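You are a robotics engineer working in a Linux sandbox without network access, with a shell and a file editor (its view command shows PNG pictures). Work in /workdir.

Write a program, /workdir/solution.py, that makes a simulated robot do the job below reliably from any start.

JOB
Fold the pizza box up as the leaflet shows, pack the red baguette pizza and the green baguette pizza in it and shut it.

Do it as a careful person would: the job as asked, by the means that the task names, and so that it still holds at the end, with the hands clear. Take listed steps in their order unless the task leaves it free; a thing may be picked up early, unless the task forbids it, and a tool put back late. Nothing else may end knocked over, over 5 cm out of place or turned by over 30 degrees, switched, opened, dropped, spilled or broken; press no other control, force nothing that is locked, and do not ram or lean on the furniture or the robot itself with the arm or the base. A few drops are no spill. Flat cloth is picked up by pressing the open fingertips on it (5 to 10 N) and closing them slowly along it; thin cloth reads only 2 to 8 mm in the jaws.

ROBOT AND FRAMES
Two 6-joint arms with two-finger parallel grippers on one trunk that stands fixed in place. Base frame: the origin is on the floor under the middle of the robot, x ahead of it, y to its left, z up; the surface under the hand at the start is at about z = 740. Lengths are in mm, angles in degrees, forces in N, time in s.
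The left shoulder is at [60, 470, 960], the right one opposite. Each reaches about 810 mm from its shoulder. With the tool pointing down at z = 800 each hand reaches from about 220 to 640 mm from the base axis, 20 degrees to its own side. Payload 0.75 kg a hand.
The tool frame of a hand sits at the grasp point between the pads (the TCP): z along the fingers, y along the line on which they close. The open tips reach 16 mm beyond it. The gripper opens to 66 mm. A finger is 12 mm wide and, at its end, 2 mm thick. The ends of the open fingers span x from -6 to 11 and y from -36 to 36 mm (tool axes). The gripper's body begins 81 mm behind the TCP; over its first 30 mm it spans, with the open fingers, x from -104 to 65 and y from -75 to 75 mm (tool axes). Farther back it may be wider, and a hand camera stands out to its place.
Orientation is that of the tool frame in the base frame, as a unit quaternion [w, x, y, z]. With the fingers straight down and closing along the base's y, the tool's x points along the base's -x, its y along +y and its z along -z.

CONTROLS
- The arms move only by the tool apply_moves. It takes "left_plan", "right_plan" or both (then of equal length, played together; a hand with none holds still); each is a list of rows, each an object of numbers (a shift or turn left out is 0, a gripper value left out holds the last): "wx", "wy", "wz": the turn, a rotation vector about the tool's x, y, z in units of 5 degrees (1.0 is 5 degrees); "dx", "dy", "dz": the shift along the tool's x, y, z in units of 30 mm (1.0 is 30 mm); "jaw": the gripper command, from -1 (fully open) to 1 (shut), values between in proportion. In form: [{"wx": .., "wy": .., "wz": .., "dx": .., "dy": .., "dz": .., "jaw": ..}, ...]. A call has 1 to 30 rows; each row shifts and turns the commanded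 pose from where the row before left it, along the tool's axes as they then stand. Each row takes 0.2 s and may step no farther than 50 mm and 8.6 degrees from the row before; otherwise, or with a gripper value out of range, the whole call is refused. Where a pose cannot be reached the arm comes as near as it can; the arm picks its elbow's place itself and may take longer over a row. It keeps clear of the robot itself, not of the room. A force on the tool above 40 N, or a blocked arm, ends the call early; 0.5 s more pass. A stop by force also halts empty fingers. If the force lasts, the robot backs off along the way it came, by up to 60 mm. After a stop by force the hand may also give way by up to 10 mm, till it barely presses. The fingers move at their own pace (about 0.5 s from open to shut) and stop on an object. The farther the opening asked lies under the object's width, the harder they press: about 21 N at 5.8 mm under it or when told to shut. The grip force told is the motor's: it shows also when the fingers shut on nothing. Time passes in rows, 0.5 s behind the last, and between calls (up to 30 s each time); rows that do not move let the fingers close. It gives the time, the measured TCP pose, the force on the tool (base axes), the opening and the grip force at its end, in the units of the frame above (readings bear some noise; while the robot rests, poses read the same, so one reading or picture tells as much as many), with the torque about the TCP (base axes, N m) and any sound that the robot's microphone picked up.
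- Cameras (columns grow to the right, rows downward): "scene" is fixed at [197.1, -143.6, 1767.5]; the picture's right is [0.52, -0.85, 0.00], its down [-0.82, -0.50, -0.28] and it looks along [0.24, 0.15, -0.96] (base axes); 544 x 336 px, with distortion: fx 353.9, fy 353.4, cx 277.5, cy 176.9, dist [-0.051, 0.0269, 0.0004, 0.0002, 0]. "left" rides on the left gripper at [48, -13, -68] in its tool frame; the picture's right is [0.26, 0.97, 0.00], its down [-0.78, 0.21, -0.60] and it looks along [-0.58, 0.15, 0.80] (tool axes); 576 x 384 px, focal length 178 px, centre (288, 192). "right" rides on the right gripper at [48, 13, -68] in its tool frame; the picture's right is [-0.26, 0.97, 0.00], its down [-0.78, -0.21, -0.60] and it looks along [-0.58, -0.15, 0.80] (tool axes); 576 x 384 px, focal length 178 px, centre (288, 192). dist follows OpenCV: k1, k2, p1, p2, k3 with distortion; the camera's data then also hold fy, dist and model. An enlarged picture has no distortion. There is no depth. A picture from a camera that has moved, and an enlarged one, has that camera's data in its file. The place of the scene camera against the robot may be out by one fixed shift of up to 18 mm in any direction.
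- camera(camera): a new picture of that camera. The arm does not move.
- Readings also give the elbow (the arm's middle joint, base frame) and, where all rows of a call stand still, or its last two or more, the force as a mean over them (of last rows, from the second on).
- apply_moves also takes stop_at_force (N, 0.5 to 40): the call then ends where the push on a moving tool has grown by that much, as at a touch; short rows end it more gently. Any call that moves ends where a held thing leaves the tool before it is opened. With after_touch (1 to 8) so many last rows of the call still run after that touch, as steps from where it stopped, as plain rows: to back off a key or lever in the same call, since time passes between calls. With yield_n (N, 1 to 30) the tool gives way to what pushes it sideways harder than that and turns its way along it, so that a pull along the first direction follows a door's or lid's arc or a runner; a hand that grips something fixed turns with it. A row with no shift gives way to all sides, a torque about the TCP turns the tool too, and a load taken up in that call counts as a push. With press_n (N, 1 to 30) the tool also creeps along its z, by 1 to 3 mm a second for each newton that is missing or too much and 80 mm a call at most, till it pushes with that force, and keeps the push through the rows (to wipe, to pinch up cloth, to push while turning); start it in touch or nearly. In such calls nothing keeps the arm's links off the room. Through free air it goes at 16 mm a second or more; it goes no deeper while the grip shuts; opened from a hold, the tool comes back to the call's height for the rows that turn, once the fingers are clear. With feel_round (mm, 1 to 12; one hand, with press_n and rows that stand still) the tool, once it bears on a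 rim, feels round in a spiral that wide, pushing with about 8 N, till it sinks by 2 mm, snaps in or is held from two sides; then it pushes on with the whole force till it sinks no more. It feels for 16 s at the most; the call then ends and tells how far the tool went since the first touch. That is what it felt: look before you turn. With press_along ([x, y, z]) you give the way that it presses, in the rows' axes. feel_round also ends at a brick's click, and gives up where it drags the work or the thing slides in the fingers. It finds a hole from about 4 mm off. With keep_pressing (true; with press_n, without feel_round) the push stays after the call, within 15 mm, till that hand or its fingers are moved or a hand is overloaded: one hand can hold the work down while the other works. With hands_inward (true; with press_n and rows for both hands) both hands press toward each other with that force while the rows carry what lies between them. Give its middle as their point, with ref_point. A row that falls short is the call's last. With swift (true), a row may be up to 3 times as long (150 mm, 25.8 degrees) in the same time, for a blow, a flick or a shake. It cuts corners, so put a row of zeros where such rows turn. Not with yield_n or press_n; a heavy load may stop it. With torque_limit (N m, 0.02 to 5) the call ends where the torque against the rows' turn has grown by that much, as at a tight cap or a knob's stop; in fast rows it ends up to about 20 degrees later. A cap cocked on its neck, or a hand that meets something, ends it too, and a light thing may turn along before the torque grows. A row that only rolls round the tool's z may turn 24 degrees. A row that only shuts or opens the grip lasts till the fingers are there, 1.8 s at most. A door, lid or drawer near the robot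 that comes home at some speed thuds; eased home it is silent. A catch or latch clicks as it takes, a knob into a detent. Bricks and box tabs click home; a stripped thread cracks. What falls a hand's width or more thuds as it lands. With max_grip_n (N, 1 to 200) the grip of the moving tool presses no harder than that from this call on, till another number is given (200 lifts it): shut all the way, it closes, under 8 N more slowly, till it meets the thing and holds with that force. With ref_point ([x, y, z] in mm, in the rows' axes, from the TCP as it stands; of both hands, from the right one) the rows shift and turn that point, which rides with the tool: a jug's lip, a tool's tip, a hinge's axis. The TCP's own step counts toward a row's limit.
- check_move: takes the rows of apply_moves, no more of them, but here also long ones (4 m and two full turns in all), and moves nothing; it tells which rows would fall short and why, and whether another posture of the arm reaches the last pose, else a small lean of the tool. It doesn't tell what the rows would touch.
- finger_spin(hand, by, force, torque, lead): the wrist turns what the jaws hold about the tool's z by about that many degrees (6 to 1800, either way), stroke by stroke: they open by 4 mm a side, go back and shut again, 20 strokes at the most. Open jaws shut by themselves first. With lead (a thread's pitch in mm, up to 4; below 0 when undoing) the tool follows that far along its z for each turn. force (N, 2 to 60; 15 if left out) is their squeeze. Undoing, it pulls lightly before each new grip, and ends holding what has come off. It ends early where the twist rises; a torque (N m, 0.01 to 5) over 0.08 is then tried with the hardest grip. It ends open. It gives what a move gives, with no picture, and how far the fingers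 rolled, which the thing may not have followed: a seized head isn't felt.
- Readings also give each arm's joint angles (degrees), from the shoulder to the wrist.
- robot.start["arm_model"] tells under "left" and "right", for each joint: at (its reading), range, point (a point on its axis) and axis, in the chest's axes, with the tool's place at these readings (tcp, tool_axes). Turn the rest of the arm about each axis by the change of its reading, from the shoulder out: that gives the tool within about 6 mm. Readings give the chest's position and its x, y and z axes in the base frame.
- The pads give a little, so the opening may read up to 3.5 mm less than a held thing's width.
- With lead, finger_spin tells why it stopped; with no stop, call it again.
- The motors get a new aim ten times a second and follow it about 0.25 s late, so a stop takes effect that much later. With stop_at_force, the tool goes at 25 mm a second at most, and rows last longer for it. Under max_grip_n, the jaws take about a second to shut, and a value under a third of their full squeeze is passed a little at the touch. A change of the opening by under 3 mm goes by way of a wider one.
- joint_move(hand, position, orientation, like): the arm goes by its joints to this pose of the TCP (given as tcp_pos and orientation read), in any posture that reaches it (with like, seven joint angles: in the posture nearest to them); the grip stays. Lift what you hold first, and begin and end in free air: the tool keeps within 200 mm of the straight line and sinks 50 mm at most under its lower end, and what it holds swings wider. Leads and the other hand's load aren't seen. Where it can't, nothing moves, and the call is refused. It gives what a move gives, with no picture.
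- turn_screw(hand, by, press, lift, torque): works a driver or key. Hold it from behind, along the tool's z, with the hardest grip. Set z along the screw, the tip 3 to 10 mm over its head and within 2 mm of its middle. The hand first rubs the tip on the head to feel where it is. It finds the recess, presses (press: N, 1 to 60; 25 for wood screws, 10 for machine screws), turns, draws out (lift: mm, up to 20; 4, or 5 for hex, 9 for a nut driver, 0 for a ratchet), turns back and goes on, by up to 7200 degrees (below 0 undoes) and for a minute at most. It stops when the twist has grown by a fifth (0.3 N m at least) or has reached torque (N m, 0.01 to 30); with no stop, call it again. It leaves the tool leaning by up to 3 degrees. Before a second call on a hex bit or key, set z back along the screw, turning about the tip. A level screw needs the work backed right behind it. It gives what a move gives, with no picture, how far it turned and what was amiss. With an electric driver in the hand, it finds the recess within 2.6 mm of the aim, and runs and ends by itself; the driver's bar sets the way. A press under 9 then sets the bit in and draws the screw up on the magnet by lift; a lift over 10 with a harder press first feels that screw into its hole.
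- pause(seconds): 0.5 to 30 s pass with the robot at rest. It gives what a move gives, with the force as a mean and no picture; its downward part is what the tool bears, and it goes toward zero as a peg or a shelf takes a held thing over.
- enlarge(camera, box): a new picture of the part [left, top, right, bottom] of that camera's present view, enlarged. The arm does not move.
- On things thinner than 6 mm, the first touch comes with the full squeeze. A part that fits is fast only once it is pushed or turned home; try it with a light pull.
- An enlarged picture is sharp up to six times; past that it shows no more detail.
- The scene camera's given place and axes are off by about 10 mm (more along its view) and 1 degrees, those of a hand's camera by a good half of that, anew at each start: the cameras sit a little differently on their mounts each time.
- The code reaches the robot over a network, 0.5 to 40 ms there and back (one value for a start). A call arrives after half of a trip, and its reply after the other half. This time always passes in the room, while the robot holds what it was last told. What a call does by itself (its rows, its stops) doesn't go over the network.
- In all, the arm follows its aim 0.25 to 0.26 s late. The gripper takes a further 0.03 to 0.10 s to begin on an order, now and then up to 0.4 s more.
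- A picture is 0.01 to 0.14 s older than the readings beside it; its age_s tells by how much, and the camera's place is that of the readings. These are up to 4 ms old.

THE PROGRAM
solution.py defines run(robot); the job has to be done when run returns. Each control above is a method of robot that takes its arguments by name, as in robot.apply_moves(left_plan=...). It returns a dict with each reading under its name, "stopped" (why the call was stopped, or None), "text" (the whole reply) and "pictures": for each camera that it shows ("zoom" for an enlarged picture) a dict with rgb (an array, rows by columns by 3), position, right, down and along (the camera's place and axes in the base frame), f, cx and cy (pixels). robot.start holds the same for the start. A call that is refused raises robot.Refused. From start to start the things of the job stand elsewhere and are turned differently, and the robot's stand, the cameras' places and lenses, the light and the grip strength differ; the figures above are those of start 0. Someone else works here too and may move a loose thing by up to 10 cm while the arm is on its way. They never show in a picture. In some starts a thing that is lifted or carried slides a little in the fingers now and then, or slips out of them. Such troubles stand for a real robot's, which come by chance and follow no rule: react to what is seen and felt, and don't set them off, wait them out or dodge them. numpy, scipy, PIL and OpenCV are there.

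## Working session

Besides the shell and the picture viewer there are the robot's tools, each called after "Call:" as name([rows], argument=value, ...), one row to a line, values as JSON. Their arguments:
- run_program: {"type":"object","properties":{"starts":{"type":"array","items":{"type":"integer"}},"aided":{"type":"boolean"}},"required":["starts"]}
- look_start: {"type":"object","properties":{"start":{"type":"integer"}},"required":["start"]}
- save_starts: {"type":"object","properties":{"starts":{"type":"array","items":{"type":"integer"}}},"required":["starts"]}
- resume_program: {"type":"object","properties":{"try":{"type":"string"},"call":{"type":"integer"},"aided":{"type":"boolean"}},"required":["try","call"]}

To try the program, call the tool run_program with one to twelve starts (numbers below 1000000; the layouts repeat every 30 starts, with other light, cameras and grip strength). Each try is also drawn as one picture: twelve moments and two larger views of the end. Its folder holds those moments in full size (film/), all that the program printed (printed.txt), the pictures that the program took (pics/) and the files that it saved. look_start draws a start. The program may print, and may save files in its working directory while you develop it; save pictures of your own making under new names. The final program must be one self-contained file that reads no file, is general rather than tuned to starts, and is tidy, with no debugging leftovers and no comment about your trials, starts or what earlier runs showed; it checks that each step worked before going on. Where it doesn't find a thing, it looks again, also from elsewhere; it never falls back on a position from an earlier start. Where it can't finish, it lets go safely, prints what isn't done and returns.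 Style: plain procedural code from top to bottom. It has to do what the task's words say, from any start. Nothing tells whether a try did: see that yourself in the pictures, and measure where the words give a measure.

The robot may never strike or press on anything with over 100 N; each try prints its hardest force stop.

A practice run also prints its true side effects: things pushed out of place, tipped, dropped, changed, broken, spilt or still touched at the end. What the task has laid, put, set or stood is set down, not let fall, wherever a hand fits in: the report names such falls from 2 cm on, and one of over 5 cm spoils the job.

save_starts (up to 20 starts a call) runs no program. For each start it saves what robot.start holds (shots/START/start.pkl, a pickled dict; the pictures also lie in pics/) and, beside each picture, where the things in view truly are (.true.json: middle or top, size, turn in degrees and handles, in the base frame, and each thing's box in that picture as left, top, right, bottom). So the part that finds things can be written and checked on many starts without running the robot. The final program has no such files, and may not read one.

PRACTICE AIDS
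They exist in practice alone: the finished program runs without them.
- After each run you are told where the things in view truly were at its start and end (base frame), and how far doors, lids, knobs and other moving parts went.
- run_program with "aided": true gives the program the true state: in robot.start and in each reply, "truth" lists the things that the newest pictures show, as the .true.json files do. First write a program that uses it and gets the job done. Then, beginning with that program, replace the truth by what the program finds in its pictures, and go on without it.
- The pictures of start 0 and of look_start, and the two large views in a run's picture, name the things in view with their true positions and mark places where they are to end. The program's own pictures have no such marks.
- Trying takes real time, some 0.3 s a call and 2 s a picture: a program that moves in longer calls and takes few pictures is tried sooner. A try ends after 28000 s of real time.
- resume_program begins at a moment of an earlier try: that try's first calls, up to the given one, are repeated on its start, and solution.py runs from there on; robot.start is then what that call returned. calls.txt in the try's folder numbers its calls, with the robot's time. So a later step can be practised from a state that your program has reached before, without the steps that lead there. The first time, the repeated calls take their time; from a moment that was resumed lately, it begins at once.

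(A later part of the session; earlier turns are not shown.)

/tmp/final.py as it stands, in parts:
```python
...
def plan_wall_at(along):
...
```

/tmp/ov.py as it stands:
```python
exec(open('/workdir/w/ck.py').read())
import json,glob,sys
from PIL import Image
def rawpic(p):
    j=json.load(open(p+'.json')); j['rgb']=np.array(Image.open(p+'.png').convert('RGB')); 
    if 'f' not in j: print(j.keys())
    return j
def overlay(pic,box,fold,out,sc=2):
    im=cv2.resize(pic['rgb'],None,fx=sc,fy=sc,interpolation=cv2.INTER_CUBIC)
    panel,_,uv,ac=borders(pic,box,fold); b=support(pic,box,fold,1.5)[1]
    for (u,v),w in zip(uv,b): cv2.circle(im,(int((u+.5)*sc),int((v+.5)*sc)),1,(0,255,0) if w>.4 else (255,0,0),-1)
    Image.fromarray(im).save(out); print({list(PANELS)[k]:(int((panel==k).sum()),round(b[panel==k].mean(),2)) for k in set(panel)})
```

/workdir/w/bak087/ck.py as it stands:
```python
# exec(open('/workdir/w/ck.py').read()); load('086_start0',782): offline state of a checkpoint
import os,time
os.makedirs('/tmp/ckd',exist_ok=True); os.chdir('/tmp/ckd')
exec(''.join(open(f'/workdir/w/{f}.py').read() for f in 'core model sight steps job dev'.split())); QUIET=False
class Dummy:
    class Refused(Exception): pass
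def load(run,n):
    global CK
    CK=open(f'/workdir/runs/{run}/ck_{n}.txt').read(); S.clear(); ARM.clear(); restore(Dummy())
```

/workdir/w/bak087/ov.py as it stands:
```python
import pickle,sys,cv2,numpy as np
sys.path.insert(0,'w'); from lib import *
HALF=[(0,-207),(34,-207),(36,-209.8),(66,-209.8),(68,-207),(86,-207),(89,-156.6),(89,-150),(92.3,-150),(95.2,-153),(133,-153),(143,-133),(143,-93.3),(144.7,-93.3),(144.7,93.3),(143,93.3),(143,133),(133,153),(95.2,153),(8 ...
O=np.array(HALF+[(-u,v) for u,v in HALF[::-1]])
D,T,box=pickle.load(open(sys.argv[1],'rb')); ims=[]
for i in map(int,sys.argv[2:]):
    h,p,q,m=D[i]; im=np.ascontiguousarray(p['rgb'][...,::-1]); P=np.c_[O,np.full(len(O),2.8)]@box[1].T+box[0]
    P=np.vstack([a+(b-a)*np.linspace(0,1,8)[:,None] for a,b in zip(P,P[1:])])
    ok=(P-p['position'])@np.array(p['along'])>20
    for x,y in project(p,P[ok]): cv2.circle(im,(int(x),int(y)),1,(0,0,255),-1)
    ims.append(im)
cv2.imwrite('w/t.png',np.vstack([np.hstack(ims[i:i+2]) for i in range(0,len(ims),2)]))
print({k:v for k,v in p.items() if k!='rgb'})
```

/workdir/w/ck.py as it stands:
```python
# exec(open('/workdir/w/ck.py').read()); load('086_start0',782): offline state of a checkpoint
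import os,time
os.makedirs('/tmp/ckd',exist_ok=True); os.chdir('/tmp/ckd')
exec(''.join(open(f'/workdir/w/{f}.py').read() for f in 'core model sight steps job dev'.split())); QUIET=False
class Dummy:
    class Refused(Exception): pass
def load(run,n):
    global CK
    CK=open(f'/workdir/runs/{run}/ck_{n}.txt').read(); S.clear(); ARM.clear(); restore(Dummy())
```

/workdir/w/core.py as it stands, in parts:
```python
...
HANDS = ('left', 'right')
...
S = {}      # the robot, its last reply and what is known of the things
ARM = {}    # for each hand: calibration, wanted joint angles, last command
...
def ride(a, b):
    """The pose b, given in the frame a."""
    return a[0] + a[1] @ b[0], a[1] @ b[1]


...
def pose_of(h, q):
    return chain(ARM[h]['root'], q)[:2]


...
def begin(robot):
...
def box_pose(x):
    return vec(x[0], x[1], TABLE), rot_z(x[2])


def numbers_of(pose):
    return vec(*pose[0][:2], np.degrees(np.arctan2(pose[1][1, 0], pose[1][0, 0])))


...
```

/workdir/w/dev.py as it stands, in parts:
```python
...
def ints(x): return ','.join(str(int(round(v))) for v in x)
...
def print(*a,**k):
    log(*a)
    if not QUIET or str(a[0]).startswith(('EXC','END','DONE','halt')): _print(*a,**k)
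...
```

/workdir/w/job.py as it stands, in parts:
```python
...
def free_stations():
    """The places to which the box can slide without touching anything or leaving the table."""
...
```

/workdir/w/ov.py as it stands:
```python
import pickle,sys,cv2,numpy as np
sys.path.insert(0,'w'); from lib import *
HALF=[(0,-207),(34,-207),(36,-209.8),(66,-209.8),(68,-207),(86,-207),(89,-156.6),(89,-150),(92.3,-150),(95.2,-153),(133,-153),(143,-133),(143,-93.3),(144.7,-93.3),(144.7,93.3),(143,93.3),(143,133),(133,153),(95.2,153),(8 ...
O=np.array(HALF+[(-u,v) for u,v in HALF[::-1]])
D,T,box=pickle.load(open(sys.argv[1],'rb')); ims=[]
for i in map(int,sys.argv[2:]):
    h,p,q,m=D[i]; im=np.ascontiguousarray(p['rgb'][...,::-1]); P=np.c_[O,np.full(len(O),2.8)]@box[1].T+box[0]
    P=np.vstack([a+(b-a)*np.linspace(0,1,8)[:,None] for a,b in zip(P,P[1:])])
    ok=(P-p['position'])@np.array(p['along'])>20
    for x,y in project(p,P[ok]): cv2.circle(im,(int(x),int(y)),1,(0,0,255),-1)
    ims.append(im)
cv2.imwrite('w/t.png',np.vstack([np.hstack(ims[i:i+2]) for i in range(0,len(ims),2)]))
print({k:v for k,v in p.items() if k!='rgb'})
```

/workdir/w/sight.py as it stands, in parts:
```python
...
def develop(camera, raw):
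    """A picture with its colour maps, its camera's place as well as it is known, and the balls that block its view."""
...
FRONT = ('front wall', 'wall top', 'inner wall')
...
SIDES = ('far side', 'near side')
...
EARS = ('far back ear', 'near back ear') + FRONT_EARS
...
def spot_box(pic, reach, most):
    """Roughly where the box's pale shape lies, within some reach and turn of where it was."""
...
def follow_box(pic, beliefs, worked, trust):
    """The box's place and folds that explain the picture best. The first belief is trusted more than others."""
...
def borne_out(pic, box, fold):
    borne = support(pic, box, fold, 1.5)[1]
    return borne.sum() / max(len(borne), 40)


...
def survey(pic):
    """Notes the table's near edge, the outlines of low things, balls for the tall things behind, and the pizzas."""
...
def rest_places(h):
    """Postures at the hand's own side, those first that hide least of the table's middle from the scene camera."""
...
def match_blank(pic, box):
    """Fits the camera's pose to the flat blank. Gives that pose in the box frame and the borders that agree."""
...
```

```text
truly, parts that move: pizza box left side turns from 90 (shut) to 0 (open) degrees: 0 at the start, 0 to 150.7 on the way, 89.6 at the end; pizza box left back ear turns from 90 (shut) to 0 (open) degrees: 0 at the start, -37.8 to 158.6 on the way, 89.8 at the end; pizza box back wall turns from 90 (shut) to 0 (open) degrees: -0 at the start, -1.5 to 90.5 on the way, 87.9 at the end; pizza box left front ear turns from 90 (shut) to 0 (open) degrees: -0 at the start, -37.3 to 152.9 on the way, 89.6 at the end; pizza box left lid wing turns from 90 (shut) to 0 (open) degrees: 0 at the start, 0 to 155.1 on the way, 88.1 at the end; pizza box front wall turns from 90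 (shut) to 0 (open) degrees: -0 at the start, -0.4 to 90.5 on the way, 89.5 at the end; pizza box lid turns from 90 (shut) to 0 (open) degrees: 0 at the start, -1.4 to 94.1 on the way, 94.1 at the end; pizza box right side turns from 90 (shut) to 0 (open) degrees: 0 at the start, 0 to 150 on the way, 89.6 at the end
lift: the far wing slipped from the fingers
lift: no hand can get at the near wing
lift: no hand can get at the near wing
pack: the fingers missed the green pizza
The box is folded, packed and shut.

start 70: the program ran to its end; ended at 1573 s after 839 calls; force stops 0; side effects: none; picture: runs/092_start70/film.png
truly, at the start (base frame, mm): pizza box middle [375.0, 142.0, 741.0], turned 12.0 degrees; red baguette pizza middle [425.0, -188.0, 761.0], turned -88.0 degrees; pizza box inside top [375.0, 144.0, 743.0], turned 12.0 degrees; green baguette pizza middle [427.0, -120.0, 761.0], turned -93.0 degrees; serving board middle [426.0, -154.0, 746.0], turned -91.0 degrees; pizza box inner wall middle [412.0, -36.0, 741.0], turned to -0.0 degrees (shut 90.0, open 0.0); pizza box wall top middle [406.0, -8.0, 741.0], turned to -0.0 degrees (shut 90.0, open 0.0); pizza box left side middle [260.0, 118.0, 741.0], turned to 0.0 degrees (shut 90.0, open 0.0); pizza box left front ear middle [285.0, -2.0, 741.0], turned to -0.0 degrees (shut 90.0, open 0.0); pizza box front wall middle [400.0, 22.0, 741.0], turned to -0.0 degrees (shut 90.0, open 0.0); red napkin middle [336.0, -402.0, 757.0], its own corners [[353.0, -472.0, 741.0], [434.0, -377.0, 764.0], [373.0, -279.0, 741.0], [257.0, -412.0, 741.0]], 34% lying open; pizza box back wall middle [350.0, 263.0, 741.0], turned to -0.0 degrees (shut 90.0, open 0.0); pizza box left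 back ear middle [235.0, 238.0, 741.0], turned to 0.0 degrees (shut 90.0, open 0.0); pizza box right side middle [491.0, 166.0, 741.0], turned to 0.0 degrees (shut 90.0, open 0.0); pizza box right front ear middle [516.0, 46.0, 741.0], turned to -0.0 degrees (shut 90.0, open 0.0); pizza box right back ear middle [466.0, 286.0, 741.0], turned to 0.0 degrees (shut 90.0, open 0.0)
truly, at the end (base frame, mm): pizza box middle [404.0, 72.0, 741.0], turned 0.0 degrees; pizza box inside top [404.0, 74.0, 743.0], turned 0.0 degrees; green baguette pizza middle [375.0, 72.0, 752.0], turned 178.0 degrees; red napkin middle [336.0, -402.0, 757.0], its own corners [[353.0, -472.0, 741.0], [434.0, -377.0, 764.0], [373.0, -279.0, 741.0], [257.0, -412.0, 741.0]], 34% lying open; brown pot lid middle [391.0, 652.0, 747.0], turned 90.0 degrees; blue pot lid middle [486.0, 652.0, 747.0], turned 90.0 degrees; serving board middle [426.0, -155.0, 746.0], turned -91.0 degrees; yellow dish cloth middle [564.0, -403.0, 754.0], its own corners [[664.0, -404.0, 751.0], [613.0, -365.0, 741.0], [461.0, -377.0, 741.0], [583.0, -517.0, 742.0]], 37% lying open; brown pot lid middle [391.0, 740.0, 747.0], turned 90.0 degrees; pizza box left back ear middle [342.0, 165.0, 768.0], turned to 89.5 degrees (shut 90.0, open 0.0); pizza box back wall middle [404.0, 169.0, 768.0], turned to 87.8 degrees (shut 90.0, open 0.0); red pot lid middle [486.0, 740.0, 747.0], turned 90.0 degrees; pizza box right back ear middle [466.0, 165.0, 768.0], turned to 89.6 degrees (shut 90.0, open 0.0); pizza box left front ear middle [341.0, -21.0, 768.0], turned to 89.6 degrees (shut 90.0, open 0.0); pizza box wall top middle [403.0, -22.0, 795.0], turned to 89.8 degrees (shut 90.0, open 0.0)
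truly, parts that move: pizza box inner wall turns from 90 (shut) to 0 (open) degrees: -0 at the start, -0.1 to 109.2 on the way, 89.4 at the end; pizza box wall top turns from 90 (shut) to 0 (open) degrees: -0 at the start, -0.4 to 97.2 on the way, 89.8 at the end; pizza box left side turns from 90 (shut) to 0 (open) degrees: 0 at the start, 0 to 156.2 on the way, 89.8 at the end; pizza box left front ear turns from 90 (shut) to 0 (open) degrees: -0 at the start, -57.8 to 151 on the way, 89.6 at the end; pizza box front wall turns from 90 (shut) to 0 (open) degrees: -0 at the start, -0.4 to 90.5 on the way, 89.5 at the end; pizza box back wall turns from 90 (shut) to 0 (open) degrees: -0 at the start, -0.5 to 90.5 on the way, 87.8 at the end; pizza box left back ear turns from 90 (shut) to 0 (open) degrees: 0 at the start, -58.2 to 160 on the way, 89.5 at the end; pizza box right side turns from 90 (shut) to 0 (open) degrees: 0 at the start, 0 to 148.6 on the way, 89.6 at the end
The box is folded, packed and shut.

start 71: the program ran to its end; ended at 1572 s after 828 calls; force stops 1, the hardest at 40 N; side effects: none; picture: runs/092_start71/film.png
truly, at the start (base frame, mm): pizza box middle [393.0, 154.0, 741.0], turned -21.0 degrees; red baguette pizza middle [489.0, -136.0, 761.0], turned 78.0 degrees; pizza box inside top [393.0, 156.0, 743.0], turned -21.0 degrees; green baguette pizza middle [471.0, -201.0, 761.0], turned 73.0 degrees; pizza box inner wall middle [326.0, -16.0, 741.0], turned to -0.0 degrees (shut 90.0, open 0.0); pizza box wall top middle [337.0, 11.0, 741.0], turned to -0.0 degrees (shut 90.0, open 0.0); pizza box left side middle [282.0, 197.0, 741.0], turned to 0.0 degrees (shut 90.0, open 0.0); pizza box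 front wall middle [348.0, 39.0, 741.0], turned to -0.0 degrees (shut 90.0, open 0.0); serving board middle [480.0, -168.0, 746.0], turned 75.0 degrees; pizza box right front ear middle [458.0, -3.0, 741.0], turned to -0.0 degrees (shut 90.0, open 0.0); pizza box left front ear middle [238.0, 83.0, 741.0], turned to -0.0 degrees (shut 90.0, open 0.0); pizza box back wall middle [437.0, 269.0, 741.0], turned to -0.0 degrees (shut 90.0, open 0.0); pizza box left back ear middle [327.0, 311.0, 741.0], turned to 0.0 degrees (shut 90.0, open 0.0); pizza box right side middle [503.0, 111.0, 741.0], turned to 0.0 degrees (shut 90.0, open 0.0); pizza box right back ear middle [547.0, 225.0, 741.0], turned to 0.0 degrees (shut 90.0, open 0.0); red napkin middle [336.0, -402.0, 757.0], its own corners [[353.0, -472.0, 741.0], [434.0, -377.0, 764.0], [373.0, -279.0, 741.0], [257.0, -412.0, 741.0]], 34% lying open
truly, at the end (base frame, mm): pizza box middle [410.0, 83.0, 741.0], turned -4.0 degrees; red baguette pizza middle [379.0, 85.0, 752.0], turned 174.0 degrees; pizza box inside top [410.0, 84.0, 743.0], turned -4.0 degrees; green baguette pizza middle [445.0, 87.0, 752.0], turned -4.0 degrees; red napkin middle [336.0, -402.0, 757.0], its own corners [[353.0, -472.0, 741.0], [434.0, -377.0, 764.0], [373.0, -279.0, 741.0], [257.0, -412.0, 741.0]], 34% lying open; brown pot lid middle [391.0, 652.0, 747.0], turned 90.0 degrees; blue pot lid middle [486.0, 652.0, 747.0], turned 90.0 degrees; pizza box left back ear middle [355.0, 181.0, 768.0], turned to 89.5 degrees (shut 90.0, open 0.0); yellow dish cloth middle [564.0, -403.0, 754.0], its own corners [[664.0, -404.0, 751.0], [613.0, -365.0, 741.0], [461.0, -377.0, 741.0], [583.0, -517.0, 742.0]], 37% lying open; brown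 pot lid middle [391.0, 740.0, 747.0], turned 90.0 degrees; pizza box back wall middle [417.0, 180.0, 768.0], turned to 88.0 degrees (shut 90.0, open 0.0); serving board middle [480.0, -169.0, 746.0], turned 75.0 degrees; red pot lid middle [486.0, 740.0, 747.0], turned 90.0 degrees; pizza box right back ear middle [479.0, 171.0, 768.0], turned to 89.5 degrees (shut 90.0, open 0.0); pizza box left lid wing middle [323.0, 93.0, 770.0], turned to 88.4 degrees (shut 90.0, open 0.0); pizza box left side middle [319.0, 90.0, 768.0], turned to 89.6 degrees (shut 90.0, open 0.0)
truly, parts that move: pizza box inner wall turns from 90 (shut) to 0 (open) degrees: -0 at the start, -0.1 to 104.8 on the way, 89.9 at the end; pizza box wall top turns from 90 (shut) to 0 (open) degrees: -0 at the start, -0.4 to 97 on the way, 89.3 at the end; pizza box left side turns from 90 (shut) to 0 (open) degrees: 0 at the start, 0 to 150.9 on the way, 89.6 at the end; pizza box front wall turns from 90 (shut) to 0 (open) degrees: -0 at the start, -0.5 to 90.5 on the way, 89.5 at the end; pizza box right front ear turns from 90 (shut) to 0 (open) degrees: -0 at the start, -39.1 to 148.6 on the way, 89.6 at the end; pizza box left front ear turns from 90 (shut) to 0 (open) degrees: -0 at the start, -38.4 to 155 on the way, 89.6 at the end; pizza box back wall turns from 90 (shut) to 0 (open) degrees: -0 at the start, -0.4 to 90.6 on the way, 88 at the end; pizza box left back ear turns from 90 (shut) to 0 (open) degrees: 0 at the start, -38.9 to 164.8 on the way, 89.5 at the end
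lift: the arm stopped: stopped in row 1 (left hand): the force on the tool passed its limit at 40 N (the readings are from after the stop); the commanded pose is now the measured one
The box is folded, packed and shut.

start 72: the program ran to its end; ended at 1220 s after 605 calls; force stops 0; side effects: none; picture: runs/092_start72/film.png
truly, at the start (base frame, mm): pizza box middle [377.0, 116.0, 741.0], turned -8.0 degrees; red baguette pizza middle [392.0, -172.0, 761.0], turned 84.0 degrees; pizza box inside top [377.0, 118.0, 743.0], turned -8.0 degrees; green baguette pizza middle [381.0, -239.0, 761.0], turned 79.0 degrees; pizza box left side middle [260.0, 133.0, 741.0], turned to -0.0 degrees (shut 90.0, open 0.0); pizza box back wall middle [395.0, 238.0, 741.0], turned to -0.0 degrees (shut 90.0, open 0.0); pizza box left back ear middle [278.0, 254.0, 741.0], turned to 0.0 degrees (shut 90.0, open 0.0); pizza box inner wall middle [351.0, -65.0, 741.0], turned to -0.0 degrees (shut 90.0, open 0.0); pizza box front wall middle [360.0, -6.0, 741.0], turned to -0.0 degrees (shut 90.0, open 0.0); serving board middle [387.0, -205.0, 746.0], turned 81.0 degrees; pizza box left front ear middle [243.0, 11.0, 741.0], turned to -0.0 degrees (shut 90.0, open 0.0); pizza box wall top middle [355.0, -36.0, 741.0], turned to -0.0 degrees (shut 90.0, open 0.0); pizza box right side middle [494.0, 99.0, 741.0], turned to 0.0 degrees (shut 90.0, open 0.0); pizza box right back ear middle [511.0, 220.0, 741.0], turned to 0.0 degrees (shut 90.0, open 0.0); pizza box right front ear middle [477.0, -22.0, 741.0], turned to -0.0 degrees (shut 90.0, open 0.0); pizza box lid middle [411.0, 355.0, 741.0], turned to 0.0 degrees (shut 90.0, open 0.0)
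truly, at the end (base frame, mm): pizza box middle [370.0, 99.0, 741.0], turned 5.0 degrees; red baguette pizza middle [389.0, -176.0, 761.0], turned 82.0 degrees; pizza box inside top [370.0, 100.0, 743.0], turned 5.0 degrees; green baguette pizza middle [381.0, -239.0, 761.0], turned 79.0 degrees; red napkin middle [386.0, -452.0, 757.0], its own corners [[403.0, -522.0, 741.0], [484.0, -427.0, 764.0], [423.0, -329.0, 741.0], [307.0, -462.0, 741.0]], 34% lying open; serving board middle [387.0, -205.0, 746.0], turned 81.0 degrees; pizza box right lid wing middle [455.0, 352.0, 742.0], turned to 0.3 degrees (shut 90.0, open 0.0); pizza box lid flap middle [337.0, 452.0, 742.0], turned to 0.0 degrees (shut 90.0, open 0.0); pizza box lid middle [348.0, 339.0, 742.0], turned to -0.0 degrees (shut 90.0, open 0.0); pizza box right back ear middle [424.0, 195.0, 768.0], turned to 94.7 degrees (shut 90.0, open 0.0); pizza box left lid wing middle [240.0, 332.0, 742.0], turned to 0.2 degrees (shut 90.0, open 0.0); pizza box back wall middle [359.0, 221.0, 742.0], turned to 0.0 degrees (shut 90.0, open 0.0); brown pot lid middle [441.0, 602.0, 747.0], turned 90.0 degrees; pizza box left back ear middle [300.0, 185.0, 768.0], turned to 91.3 degrees (shut 90.0, open 0.0); blue pot lid middle [536.0, 602.0, 747.0], turned 90.0 degrees; yellow dish cloth middle [614.0, -453.0, 754.0], its own corners [[714.0, -454.0, 751.0], [663.0, -415.0, 741.0], [511.0, -427.0, 741.0], [633.0, -567.0, 742.0]], 37% lying open
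truly, parts that move: pizza box left side turns from 90 (shut) to 0 (open) degrees: -0 at the start, -0 to 156 on the way, 89.8 at the end; pizza box back wall turns from 90 (shut) to 0 (open) degrees: -0 at the start, -0.7 to 0.3 on the way, 0 at the end; pizza box left back ear turns from 90 (shut) to 0 (open) degrees: 0 at the start, -57.1 to 156.6 on the way, 91.3 at the end; pizza box inner wall turns from 90 (shut) to 0 (open) degrees: -0 at the start, -0.1 to 109.3 on the way, 98.7 at the end; pizza box front wall turns from 90 (shut) to 0 (open) degrees: -0 at the start, -0.4 to 90.5 on the way, 89.5 at the end; pizza box left front ear turns from 90 (shut) to 0 (open) degrees: -0 at the start, -56.8 to 149.4 on the way, 89.6 at the end; pizza box wall top turns from 90 (shut) to 0 (open) degrees: -0 at the start, -0.9 to 97.1 on the way, 80.4 at the end; pizza box right side turns from 90 (shut) to 0 (open) degrees: 0 at the start, 0 to 153 on the way, 89.9 at the end
raise front: the right hand is caught
fold wall: the arm stopped: it fell short
the arm stopped: it fell short
fold wall: the hands cannot both get at the front wall
fold wall: the hands cannot both get at the front wall
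fold wall: the hands cannot both get at the front wall
fold wall: the hands cannot both get at the front wall
fold wall: the hands cannot both get at the front wall
the front wall does not lock. Not done: fold and lock the front wall, fold the lid, pack the pizzas, shut the box.

start 73: the program ran to its end; ended at 1916 s after 1020 calls; force stops 0; side effects: none; picture: runs/092_start73/film.png
truly, at the start (base frame, mm): pizza box middle [483.0, 198.0, 741.0], turned -6.0 degrees; red baguette pizza middle [549.0, -104.0, 761.0], turned 90.0 degrees; pizza box inside top [483.0, 200.0, 743.0], turned -6.0 degrees; green baguette pizza middle [545.0, -172.0, 761.0], turned 85.0 degrees; pizza box left side middle [366.0, 211.0, 741.0], turned to 0.0 degrees (shut 90.0, open 0.0); pizza box left front ear middle [353.0, 89.0, 741.0], turned to -0.0 degrees (shut 90.0, open 0.0); pizza box left back ear middle [378.0, 332.0, 741.0], turned to 0.0 degrees (shut 90.0, open 0.0); pizza box front wall middle [471.0, 76.0, 741.0], turned to -0.0 degrees (shut 90.0, open 0.0); pizza box wall top middle [467.0, 46.0, 741.0], turned to -0.0 degrees (shut 90.0, open 0.0); pizza box back wall middle [496.0, 321.0, 741.0], turned to -0.0 degrees (shut 90.0, open 0.0); pizza box inner wall middle [464.0, 17.0, 741.0], turned to -0.0 degrees (shut 90.0, open 0.0); pizza box right side middle [601.0, 186.0, 741.0], turned to 0.0 degrees (shut 90.0, open 0.0); pizza box right front ear middle [588.0, 64.0, 741.0], turned to -0.0 degrees (shut 90.0, open 0.0); pizza box left lid wing middle [401.0, 453.0, 741.0], turned to 0.0 degrees (shut 90.0, open 0.0); pizza box right back ear middle [613.0, 308.0, 741.0], turned to 0.0 degrees (shut 90.0, open 0.0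); pizza box lid middle [508.0, 438.0, 741.0], turned to 0.0 degrees (shut 90.0, open 0.0)
truly, at the end (base frame, mm): pizza box middle [384.0, 86.0, 741.0], turned 1.0 degrees; red baguette pizza middle [351.0, 85.0, 752.0], turned -180.0 degrees; pizza box inside top [384.0, 88.0, 743.0], turned 1.0 degrees; green baguette pizza middle [413.0, 97.0, 752.0], turned -178.0 degrees; red napkin middle [386.0, -352.0, 757.0], its own corners [[403.0, -422.0, 741.0], [484.0, -327.0, 764.0], [423.0, -228.0, 741.0], [308.0, -362.0, 741.0]], 34% lying open; pizza box back wall middle [383.0, 184.0, 768.0], turned to 87.9 degrees (shut 90.0, open 0.0); pizza box left back ear middle [320.0, 179.0, 768.0], turned to 89.5 degrees (shut 90.0, open 0.0); pizza box lid middle [384.0, 93.0, 791.0], turned to 94.0 degrees (shut 90.0, open 0.0); yellow dish cloth middle [615.0, -353.0, 754.0], its own corners [[714.0, -354.0, 751.0], [663.0, -315.0, 741.0], [511.0, -327.0, 741.0], [634.0, -466.0, 742.0]], 37% lying open; pizza box right lid wing middle [471.0, 91.0, 770.0], turned to 90.5 degrees (shut 90.0, open 0.0); brown pot lid middle [441.0, 702.0, 747.0], turned 90.0 degrees
truly, parts that move: pizza box left side turns from 90 (shut) to 0 (open) degrees: 0 at the start, 0 to 149.1 on the way, 89.6 at the end; pizza box left front ear turns from 90 (shut) to 0 (open) degrees: -0 at the start, -30.6 to 158.5 on the way, 89.6 at the end; pizza box left back ear turns from 90 (shut) to 0 (open) degrees: 0 at the start, -31 to 157.4 on the way, 89.5 at the end; pizza box front wall turns from 90 (shut) to 0 (open) degrees: -0 at the start, -0.4 to 91.2 on the way, 89.5 at the end; pizza box wall top turns from 90 (shut) to 0 (open) degrees: -0 at the start, -0.2 to 97.2 on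 the way, 90.3 at the end; pizza box back wall turns from 90 (shut) to 0 (open) degrees: -0 at the start, -0.3 to 90.5 on the way, 87.9 at the end; pizza box inner wall turns from 90 (shut) to 0 (open) degrees: -0 at the start, -0.1 to 109.6 on the way, 88.9 at the end; pizza box right side turns from 90 (shut) to 0 (open) degrees: 0 at the start, 0 to 147.5 on the way, 89.6 at the end
raise front: the right hand is caught
fold wall: the right hand is caught
overfold: the far wing lies askew in the fingers
overfold: the far wing lies askew in the fingers
The box is folded, packed and shut.

start 84: the program ran to its end; ended at 1627 s after 843 calls; force stops 0; side effects: none; picture: runs/092_start84/film.png
truly, at the start (base frame, mm): pizza box middle [373.0, 101.0, 741.0], turned -18.0 degrees; red baguette pizza middle [488.0, -137.0, 761.0], turned 113.0 degrees; pizza box inside top [373.0, 102.0, 743.0], turned -18.0 degrees; green baguette pizza middle [510.0, -201.0, 761.0], turned 108.0 degrees; serving board middle [499.0, -169.0, 746.0], turned 110.0 degrees; pizza box inner wall middle [316.0, -73.0, 741.0], turned to -0.0 degrees (shut 90.0, open 0.0); pizza box wall top middle [325.0, -45.0, 741.0], turned to -0.0 degrees (shut 90.0, open 0.0); red napkin middle [336.0, -402.0, 757.0], its own corners [[353.0, -472.0, 741.0], [434.0, -377.0, 764.0], [373.0, -278.0, 741.0], [258.0, -412.0, 741.0]], 34% lying open; pizza box right front ear middle [447.0, -53.0, 741.0], turned to -0.0 degrees (shut 90.0, open 0.0); pizza box left side middle [260.0, 138.0, 741.0], turned to 0.0 degrees (shut 90.0, open 0.0); pizza box front wall middle [334.0, -16.0, 741.0], turned to -0.0 degrees (shut 90.0, open 0.0); pizza box left front ear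 middle [222.0, 21.0, 741.0], turned to -0.0 degrees (shut 90.0, open 0.0); pizza box left back ear middle [299.0, 254.0, 741.0], turned to 0.0 degrees (shut 90.0, open 0.0); pizza box back wall middle [411.0, 218.0, 741.0], turned to -0.0 degrees (shut 90.0, open 0.0); yellow dish cloth middle [565.0, -403.0, 754.0], its own corners [[664.0, -404.0, 751.0], [613.0, -365.0, 741.0], [461.0, -377.0, 741.0], [584.0, -516.0, 742.0]], 37% lying open; pizza box right side middle [485.0, 64.0, 741.0], turned to 0.0 degrees (shut 90.0, open 0.0)
truly, at the end (base frame, mm): pizza box middle [378.0, 83.0, 741.0], turned -5.0 degrees; red baguette pizza middle [407.0, 77.0, 752.0], turned 174.0 degrees; pizza box inside top [378.0, 85.0, 743.0], turned -5.0 degrees; green baguette pizza middle [345.0, 82.0, 752.0], turned 173.0 degrees; red napkin middle [336.0, -402.0, 757.0], its own corners [[353.0, -472.0, 741.0], [434.0, -377.0, 764.0], [373.0, -278.0, 741.0], [258.0, -412.0, 741.0]], 34% lying open; brown pot lid middle [391.0, 652.0, 747.0], turned 90.0 degrees; brown pot lid middle [391.0, 740.0, 747.0], turned 90.0 degrees; blue pot lid middle [486.0, 652.0, 747.0], turned 90.0 degrees; red pot lid middle [486.0, 740.0, 747.0], turned 90.0 degrees; yellow dish cloth middle [565.0, -403.0, 754.0], its own corners [[664.0, -404.0, 751.0], [613.0, -365.0, 741.0], [461.0, -377.0, 741.0], [584.0, -516.0, 742.0]], 37% lying open; yoghurt maker middle [379.0, 930.0, 761.0], turned -90.0 degrees; timer knob middle [576.0, 730.0, 749.0], turned -20.0 degrees; serving board middle [499.0, -169.0, 746.0], turned 110.0 degrees
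truly, parts that move: pizza box inner wall turns from 90 (shut) to 0 (open) degrees: -0 at the start, -0.1 to 109.8 on the way, 89.4 at the end; pizza box wall top turns from 90 (shut) to 0 (open) degrees: -0 at the start, -0.4 to 96.8 on the way, 89.8 at the end; pizza box right front ear turns from 90 (shut) to 0 (open) degrees: -0 at the start, -26.6 to 142.2 on the way, 89.6 at the end; pizza box left side turns from 90 (shut) to 0 (open) degrees: 0 at the start, 0 to 159.2 on the way, 90.6 at the end; pizza box front wall turns from 90 (shut) to 0 (open) degrees: -0 at the start, -0.2 to 90.6 on the way, 89.5 at the end; pizza box left front ear turns from 90 (shut) to 0 (open) degrees: -0 at the start, -67.6 to 155.8 on the way, 89.6 at the end; pizza box left back ear turns from 90 (shut) to 0 (open) degrees: 0 at the start, -67.9 to 169.6 on the way, 89.9 at the end; pizza box back wall turns from 90 (shut) to 0 (open) degrees: -0 at the start, -1.2 to 90.6 on the way, 88.2 at the end
shut lid: the box has been moved
The box is folded, packed and shut.

start 85: the program ran to its end; ended at 1648 s after 839 calls; force stops 1, the hardest at 40 N; side effects: none; picture: runs/092_start85/film.png
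truly, at the start (base frame, mm): pizza box middle [361.0, 79.0, 741.0], turned -14.0 degrees; red baguette pizza middle [549.0, -278.0, 761.0], turned 53.0 degrees; pizza box inside top [361.0, 80.0, 743.0], turned -14.0 degrees; green baguette pizza middle [506.0, -330.0, 761.0], turned 48.0 degrees; serving board middle [527.0, -304.0, 746.0], turned 50.0 degrees; red napkin middle [336.0, -552.0, 757.0], its own corners [[353.0, -622.0, 741.0], [434.0, -527.0, 764.0], [373.0, -429.0, 741.0], [257.0, -562.0, 741.0]], 34% lying open; pizza box left side middle [246.0, 107.0, 741.0], turned to 0.0 degrees (shut 90.0, open 0.0); pizza box left front ear middle [217.0, -12.0, 741.0], turned to -0.0 degrees (shut 90.0, open 0.0); pizza box front wall middle [331.0, -41.0, 741.0], turned to -0.0 degrees (shut 90.0, open 0.0); pizza box inner wall middle [317.0, -99.0, 741.0], turned to -0.0 degrees (shut 90.0, open 0.0); pizza box wall top middle [324.0, -70.0, 741.0], turned to -0.0 degrees (shut 90.0, open 0.0); pizza box left back ear middle [275.0, 226.0, 741.0], turned to 0.0 degrees (shut 90.0, open 0.0); pizza box right front ear middle [446.0, -68.0, 741.0], turned to -0.0 degrees (shut 90.0, open 0.0); pizza box back wall middle [390.0, 199.0, 741.0], turned to -0.0 degrees (shut 90.0, open 0.0); yellow dish cloth middle [564.0, -553.0, 754.0], its own corners [[664.0, -554.0, 751.0], [613.0, -515.0, 741.0], [461.0, -527.0, 741.0], [583.0, -667.0, 742.0]], 37% lying open; pizza box right side middle [476.0, 51.0, 741.0], turned to 0.0 degrees (shut 90.0, open 0.0)
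truly, at the end (base frame, mm): pizza box middle [386.0, 63.0, 741.0], turned -1.0 degrees; red baguette pizza middle [417.0, 65.0, 752.0], turned -1.0 degrees; green baguette pizza middle [354.0, 60.0, 752.0], turned -1.0 degrees; brown pot lid middle [391.0, 590.0, 747.0], turned 90.0 degrees; red napkin middle [336.0, -552.0, 757.0], its own corners [[353.0, -622.0, 741.0], [434.0, -527.0, 764.0], [373.0, -429.0, 741.0], [257.0, -562.0, 741.0]], 34% lying open; brown pot lid middle [391.0, 502.0, 747.0], turned 90.0 degrees; yoghurt maker middle [379.0, 780.0, 761.0], turned -90.0 degrees; red pot lid middle [486.0, 590.0, 747.0], turned 90.0 degrees; blue pot lid middle [486.0, 502.0, 747.0], turned 90.0 degrees; serving board middle [528.0, -304.0, 746.0], turned 50.0 degrees; timer knob middle [576.0, 580.0, 749.0], turned -20.0 degrees; yellow dish cloth middle [564.0, -553.0, 754.0], its own corners [[664.0, -554.0, 751.0], [613.0, -515.0, 741.0], [461.0, -527.0, 741.0], [583.0, -667.0, 742.0]], 37% lying open; clear hood middle [611.0, 780.0, 790.0], turned 90.0 degrees; pizza box wall top middle [384.0, -30.0, 795.0], turned to 90.2 degrees (shut 90.0, open 0.0)
truly, parts that move: pizza box left side turns from 90 (shut) to 0 (open) degrees: 0 at the start, 0 to 150.8 on the way, 89.6 at the end; pizza box left front ear turns from 90 (shut) to 0 (open) degrees: -0 at the start, -37.6 to 147.8 on the way, 89.6 at the end; pizza box front wall turns from 90 (shut) to 0 (open) degrees: -0 at the start, -0.2 to 90.5 on the way, 89.5 at the end; pizza box inner wall turns from 90 (shut) to 0 (open) degrees: -0 at the start, -0.1 to 107.3 on the way, 89.1 at the end; pizza box wall top turns from 90 (shut) to 0 (open) degrees: -0 at the start, -0.4 to 97.6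 on the way, 90.2 at the end; pizza box left back ear turns from 90 (shut) to 0 (open) degrees: 0 at the start, -38 to 155.1 on the way, 89.5 at the end; pizza box right front ear turns from 90 (shut) to 0 (open) degrees: -0 at the start, -58.5 to 138.2 on the way, 89.6 at the end; pizza box back wall turns from 90 (shut) to 0 (open) degrees: -0 at the start, -1.8 to 90.5 on the way, 87.8 at the end
lift lid: the arm stopped: stopped in row 2 (right hand): the force on the tool passed its limit at 40 N (the readings are from after the stop); the commanded pose is now the measured one
The box is folded, packed and shut.
```

View /workdir/runs/092_start66/film.png

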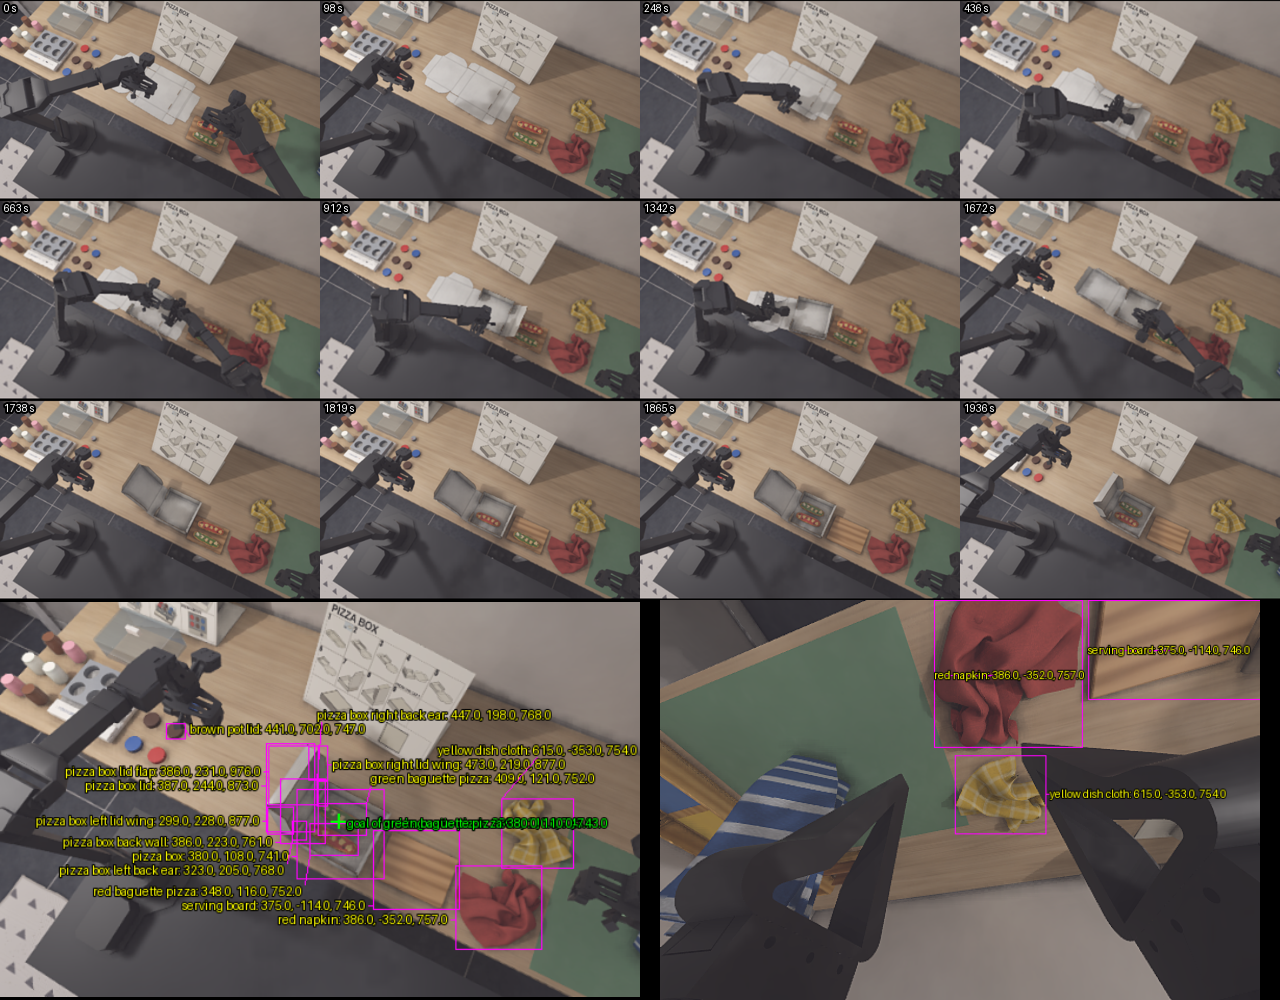

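```bash
cd /workdir; tail -48 runs/092_start66/calls.txt | cut -c1-200; ls runs/092_start66 runs/092_start66/film; ls runs/092_start66/pics | grep png | sort -n | tail -12
```

```text
961 1867.2 s camera
962 1868.8 s enlarge
963 1876.7 s apply_moves
964 1878.0 s apply_moves
965 1878.0 s enlarge
966 1879.5 s apply_moves
967 1880.4 s apply_moves
968 1881.3 s apply_moves
969 1882.6 s apply_moves
970 1885.4 s apply_moves
971 1886.3 s apply_moves
972 1888.0 s apply_moves
973 1889.6 s apply_moves
974 1890.9 s apply_moves
975 1891.8 s apply_moves
976 1892.8 s apply_moves
977 1894.0 s apply_moves
978 1900.6 s apply_moves
979 1901.9 s apply_moves
980 1902.6 s apply_moves
981 1903.5 s apply_moves
982 1904.5 s apply_moves
983 1905.4 s apply_moves
984 1906.3 s apply_moves
985 1907.2 s apply_moves
986 1908.2 s apply_moves
987 1909.1 s apply_moves
988 1910.2 s apply_moves
989 1911.2 s apply_moves
990 1912.3 s apply_moves
991 1913.2 s apply_moves
992 1914.3 s apply_moves
993 1915.5 s apply_moves
994 1916.8 s apply_moves
995 1917.7 s apply_moves
996 1918.7 s apply_moves
997 1919.8 s apply_moves
998 1921.1 s apply_moves
999 1922.2 s apply_moves
1000 1926.2 s apply_moves
1001 1929.8 s apply_moves
1002 1929.8 s enlarge
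1003 1930.6 s camera
1004 1931.4 s enlarge
1005 1933.7 s apply_moves
1006 1935.4 s apply_moves
1007 1935.4 s camera
1008 1936.4 s enlarge
runs/092_start66:
calls.txt
film
film.png
pics
printed.txt
solution.py

runs/092_start66/film:
00_0s.png
01_98s.png
02_248s.png
03_436s.png
04_663s.png
05_912s.png
06_1342s.png
07_1672s.png
08_1738s.png
09_1819s.png
10_1865s.png
11_1936s.png
1014_scene.png
1015_zoom.png
1016_scene.png
1017_zoom.png
1018_scene.png
1019_zoom.png
1022_zoom.png
1059_zoom.png
1060_scene.png
1061_zoom.png
1064_scene.png
1065_zoom.png
```

View /workdir/runs/092_start72/film.png

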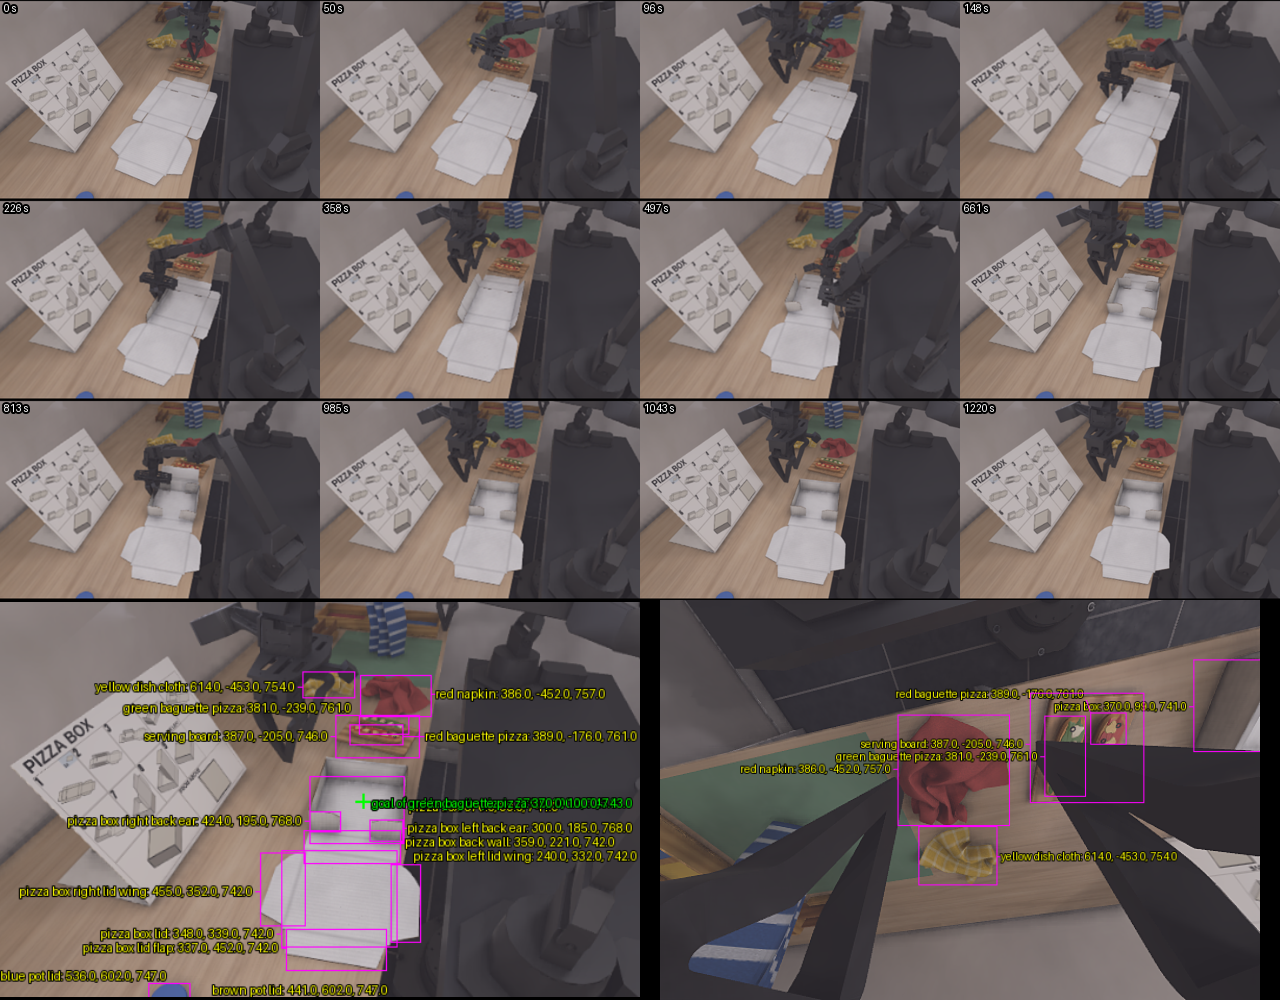

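```bash
cd /workdir; awk '{printf "%s:%s:%s ", $1,int($2),substr($4,1,1)}' runs/092_start72/calls.txt | tr ' ' '\n' | sed -n '440,605p' | tr '\n' ' '; ls runs/092_start72/pics | grep png | sort -n | tail -40 | tr '\n' ' '
```

```text
440:829:a 441:830:a 442:831:a 443:832:a 444:837:a 445:837:e 446:840:c 447:875:a 448:875:e 449:876:a 450:877:a 451:878:a 452:879:a 453:880:a 454:884:a 455:884:a 456:885:a 457:886:a 458:887:a 459:888:a 460:889:a 461:890:a 462:891:a 463:892:a 464:893:a 465:898:p 466:899:a 467:900:a 468:902:a 469:903:a 470:903:j 471:904:j 472:905:a 473:908:a 474:909:a 475:912:a 476:913:a 477:916:a 478:917:a 479:918:a 480:919:a 481:926:a 482:930:a 483:931:j 484:931:a 485:932:j 486:933:a 487:934:a 488:936:a 489:937:a 490:942:a 491:947:a 492:948:j 493:948:e 494:956:a 495:956:e 496:957:a 497:958:a 498:959:a 499:960:a 500:962:a 501:962:a 502:966:a 503:966:e 504:973:a 505:973:e 506:974:a 507:975:a 508:976:a 509:977:a 510:979:a 511:980:a 512:984:a 513:984:e 514:986:c 515:1007:e 516:1012:a 517:1013:e 518:1013:a 519:1014:a 520:1016:a 521:1017:a 522:1018:a 523:1019:a 524:1023:a 525:1023:e 526:1029:a 527:1029:e 528:1030:a 529:1031:a 530:1033:a 531:1034:a 532:1035:a 533:1036:a 534:1041:a 535:1041:e 536:1042:c 537:1061:e 538:1066:a 539:1066:e 540:1067:a 541:1067:a 542:1069:a 543:1070:a 544:1071:a 545:1072:a 546:1076:a 547:1076:e 548:1082:a 549:1082:e 550:1083:a 551:1084:a 552:1086:a 553:1087:a 554:1088:a 555:1089:a 556:1094:a 557:1094:e 558:1095:c 559:1115:e 560:1120:a 561:1120:e 562:1121:a 563:1122:a 564:1124:a 565:1125:a 566:1126:a 567:1127:a 568:1131:a 569:1131:e 570:1136:a 571:1136:e 572:1137:a 573:1138:a 574:1140:a 575:1141:a 576:1142:a 577:1143:a 578:1147:a 579:1147:e 580:1149:c 581:1165:e 582:1170:a 583:1170:e 584:1170:a 585:1171:a 586:1173:a 587:1174:a 588:1175:a 589:1176:a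 590:1180:a 591:1180:e 592:1186:a 593:1186:e 594:1186:a 595:1187:a 596:1190:a 597:1191:a 598:1192:a 599:1193:a 600:1197:a 601:1197:e 602:1199:c 603:1219:e 441_zoom.png 443_zoom.png 471_zoom.png 473_zoom.png 482_zoom.png 484_zoom.png 492_zoom.png 493_scene.png 495_zoom.png 544_zoom.png 546_zoom.png 554_zoom.png 556_zoom.png 565_zoom.png 566_scene.png 567_zoom.png 569_zoom.png 577_zoom.png 579_zoom.png 588_zoom.png 589_scene.png 590_zoom.png 592_zoom.png 600_zoom.png 602_zoom.png 610_zoom.png 611_scene.png 612_zoom.png 614_zoom.png 622_zoom.png 624_zoom.png 632_zoom.png 633_scene.png 634_zoom.png 636_zoom.png 644_zoom.png 646_zoom.png 654_zoom.png 655_scene.png 656_zoom.png 
```

Call:
save_starts(starts=[72,66])

```text
shots/72: start.pkl, pics/000_scene.true.json, pics/000_right.true.json, pics/000_left.true.json
shots/66: start.pkl, pics/000_scene.true.json, pics/000_right.true.json, pics/000_left.true.json
```

View /workdir/runs/092_start72/pics/656_zoom.png

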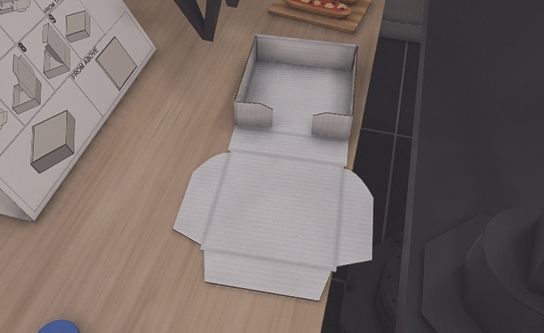

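```bash
cd /workdir; ls runs/092_start72/pics | grep png | sort -n | head -32 | tr '\n' ' '; cat runs/092_start72/pics/656_zoom.json; cat runs/092_start72/printed.txt | head -3
```

```text
000_left.png 000_right.png 000_scene.png 005_scene.png 006_zoom.png 007_scene.png 011_left.png 013_left.png 016_left.png 018_left.png 021_left.png 024_left.png 026_left.png 029_left.png 031_left.png 037_right.png 039_right.png 042_right.png 044_right.png 047_right.png 049_right.png 052_right.png 054_right.png 057_right.png 059_scene.png 060_zoom.png 061_scene.png 064_zoom.png 087_zoom.png 089_zoom.png 109_zoom.png 111_zoom.png {"position": [233.1, 834.7, 1373.2], "right": [-0.9605, -0.2782, 0.0], "down": [-0.1824, 0.6299, -0.755], "along": [0.21, -0.7252, -0.6558], "f": 553.6, "cx": 256.2, "cy": 100.4, "age_s": 0.126}raise front: the right hand is caught
fold wall: the arm stopped: it fell short
the arm stopped: it fell short
```

```bash
cd /workdir; cat > /tmp/rc.py <<'E'
exec(open('/tmp/ov.py').read())
import pickle
class Fake:
    class Refused(Exception): pass
    def __init__(s,st): s.start=st
    def joint_move(s,**k): raise s.Refused()
def rebuild(run,start,zoom,scene):
    """state after calibration, from the flat blank's truth"""
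    S.clear(); ARM.clear()
    begin(Fake(pickle.load(open(f'/workdir/shots/{start}/start.pkl','rb'))))
    for h in HANDS:
        develop(h,S['robot'].start['pictures'][h]); ARM[h]['park']=ARM[h]['q']=rest_places(h)[0]; ARM[h]['firmness']=2.6
    t=json.load(open(f'/workdir/shots/{start}/pics/000_scene.true.json')); t=t['things'] if isinstance(t,dict) else t; T={x['name']:x for x in t}
    P=lambda n: develop('scene',rawpic(f'/workdir/runs/{run}/pics/{n}'))
    S['box']=spot_box(P(scene),220,60); eye,m=match_blank(P(zoom),S['box']); b=T['pizza box']; S['box']=box_pose((*b['centre'][:2],b['yaw'])); S['view']=ride(S['box'],eye)
    survey(P(scene)); return P
E
cat > /tmp/r72.py <<'E'
exec(open('/tmp/rc.py').read())
P=rebuild('092_start72',72,'060_zoom','061_scene')
print(S['edge'],len(S['things']),len(S['clutter']),[pose_of(h,ARM[h]['park'])[0] for h in HANDS])
S['box']=box_pose((370,99,5)); S['fold'].update(dict.fromkeys(SIDES+EARS,90.)); S['fold'].update(zip(FRONT,(90.,80.,100.)))
pic=P('656_zoom'); b,f=follow_box(pic,[(S['box'],S['fold'])],list(FRONT+SIDES),4); print(numbers_of(b),{SHORT[k]:round(v) for k,v in f.items() if k!='base'},borne_out(pic,b,f))
survey(P('655_scene')); print(S['edge'],len(S['things']),len(S['clutter']))
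for along in (18,-18,0):
    try: r=plan_wall_at(along); print(along,r[0],r[1][1][0])
    except Trouble as e: print(along,e)
print([ints(numbers_of(b)) for b in islice(free_stations(),12)])
c=S['clutter']; print(c[(np.abs(c[:,0]-400)<200)&(np.abs(c[:,1]-50)<200)].astype(int).tolist()[:80])
E
python3 /tmp/r72.py
```

```text
258.0 184 722 [array([ 400.,  400., 1080.]), array([ 270., -400., 1000.])]
[369.8  98.    5.4] {'F': 13, 'T': 83, 'I': 102, 'B': 0, 'lid': 0, 'flap': 0, 'ns': 90, 'nw': 0, 'nfe': 90, 'nbe': 90, 'fs': 89, 'fw': 0, 'ffe': 90, 'fbe': 90} 0.9481516462565686
258.0 184 696
18 6.3132160908270905 right
-18 6.3132160908270905 right
0 3.0301523982176506 right
['400,100,0', '385,100,0', '400,85,0', '400,115,0', '415,100,0', '400,100,-10', '400,100,10', '385,85,0', '385,115,0', '415,85,0', '415,115,0', '385,100,-10']
[[306, -146], [306, -140], [306, -134], [306, -128], [312, -146], [312, -140], [312, -134], [312, -128], [318, -134], [318, -128], [324, -134], [324, -128], [330, -134], [330, -128], [336, -134], [336, -128], [342, -134], [342, -128], [348, -134], [348, -128], [354, -134], [354, -128], [360, -140], [360, -134], [360, -128], [366, -140], [366, -134], [372, -140], [372, -134], [378, -140], [378, -134], [384, -140], [384, -134], [390, -140], [390, -134], [396, -140], [396, -134], [402, -140], [402, -134], [408, -146], [408, -140], [408, -134], [414, -146], [414, -140], [420, -146], [420, -140], [426, -146], [426, -140], [432, -146], [438, -146], [444, -146], [450, -146]]
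```

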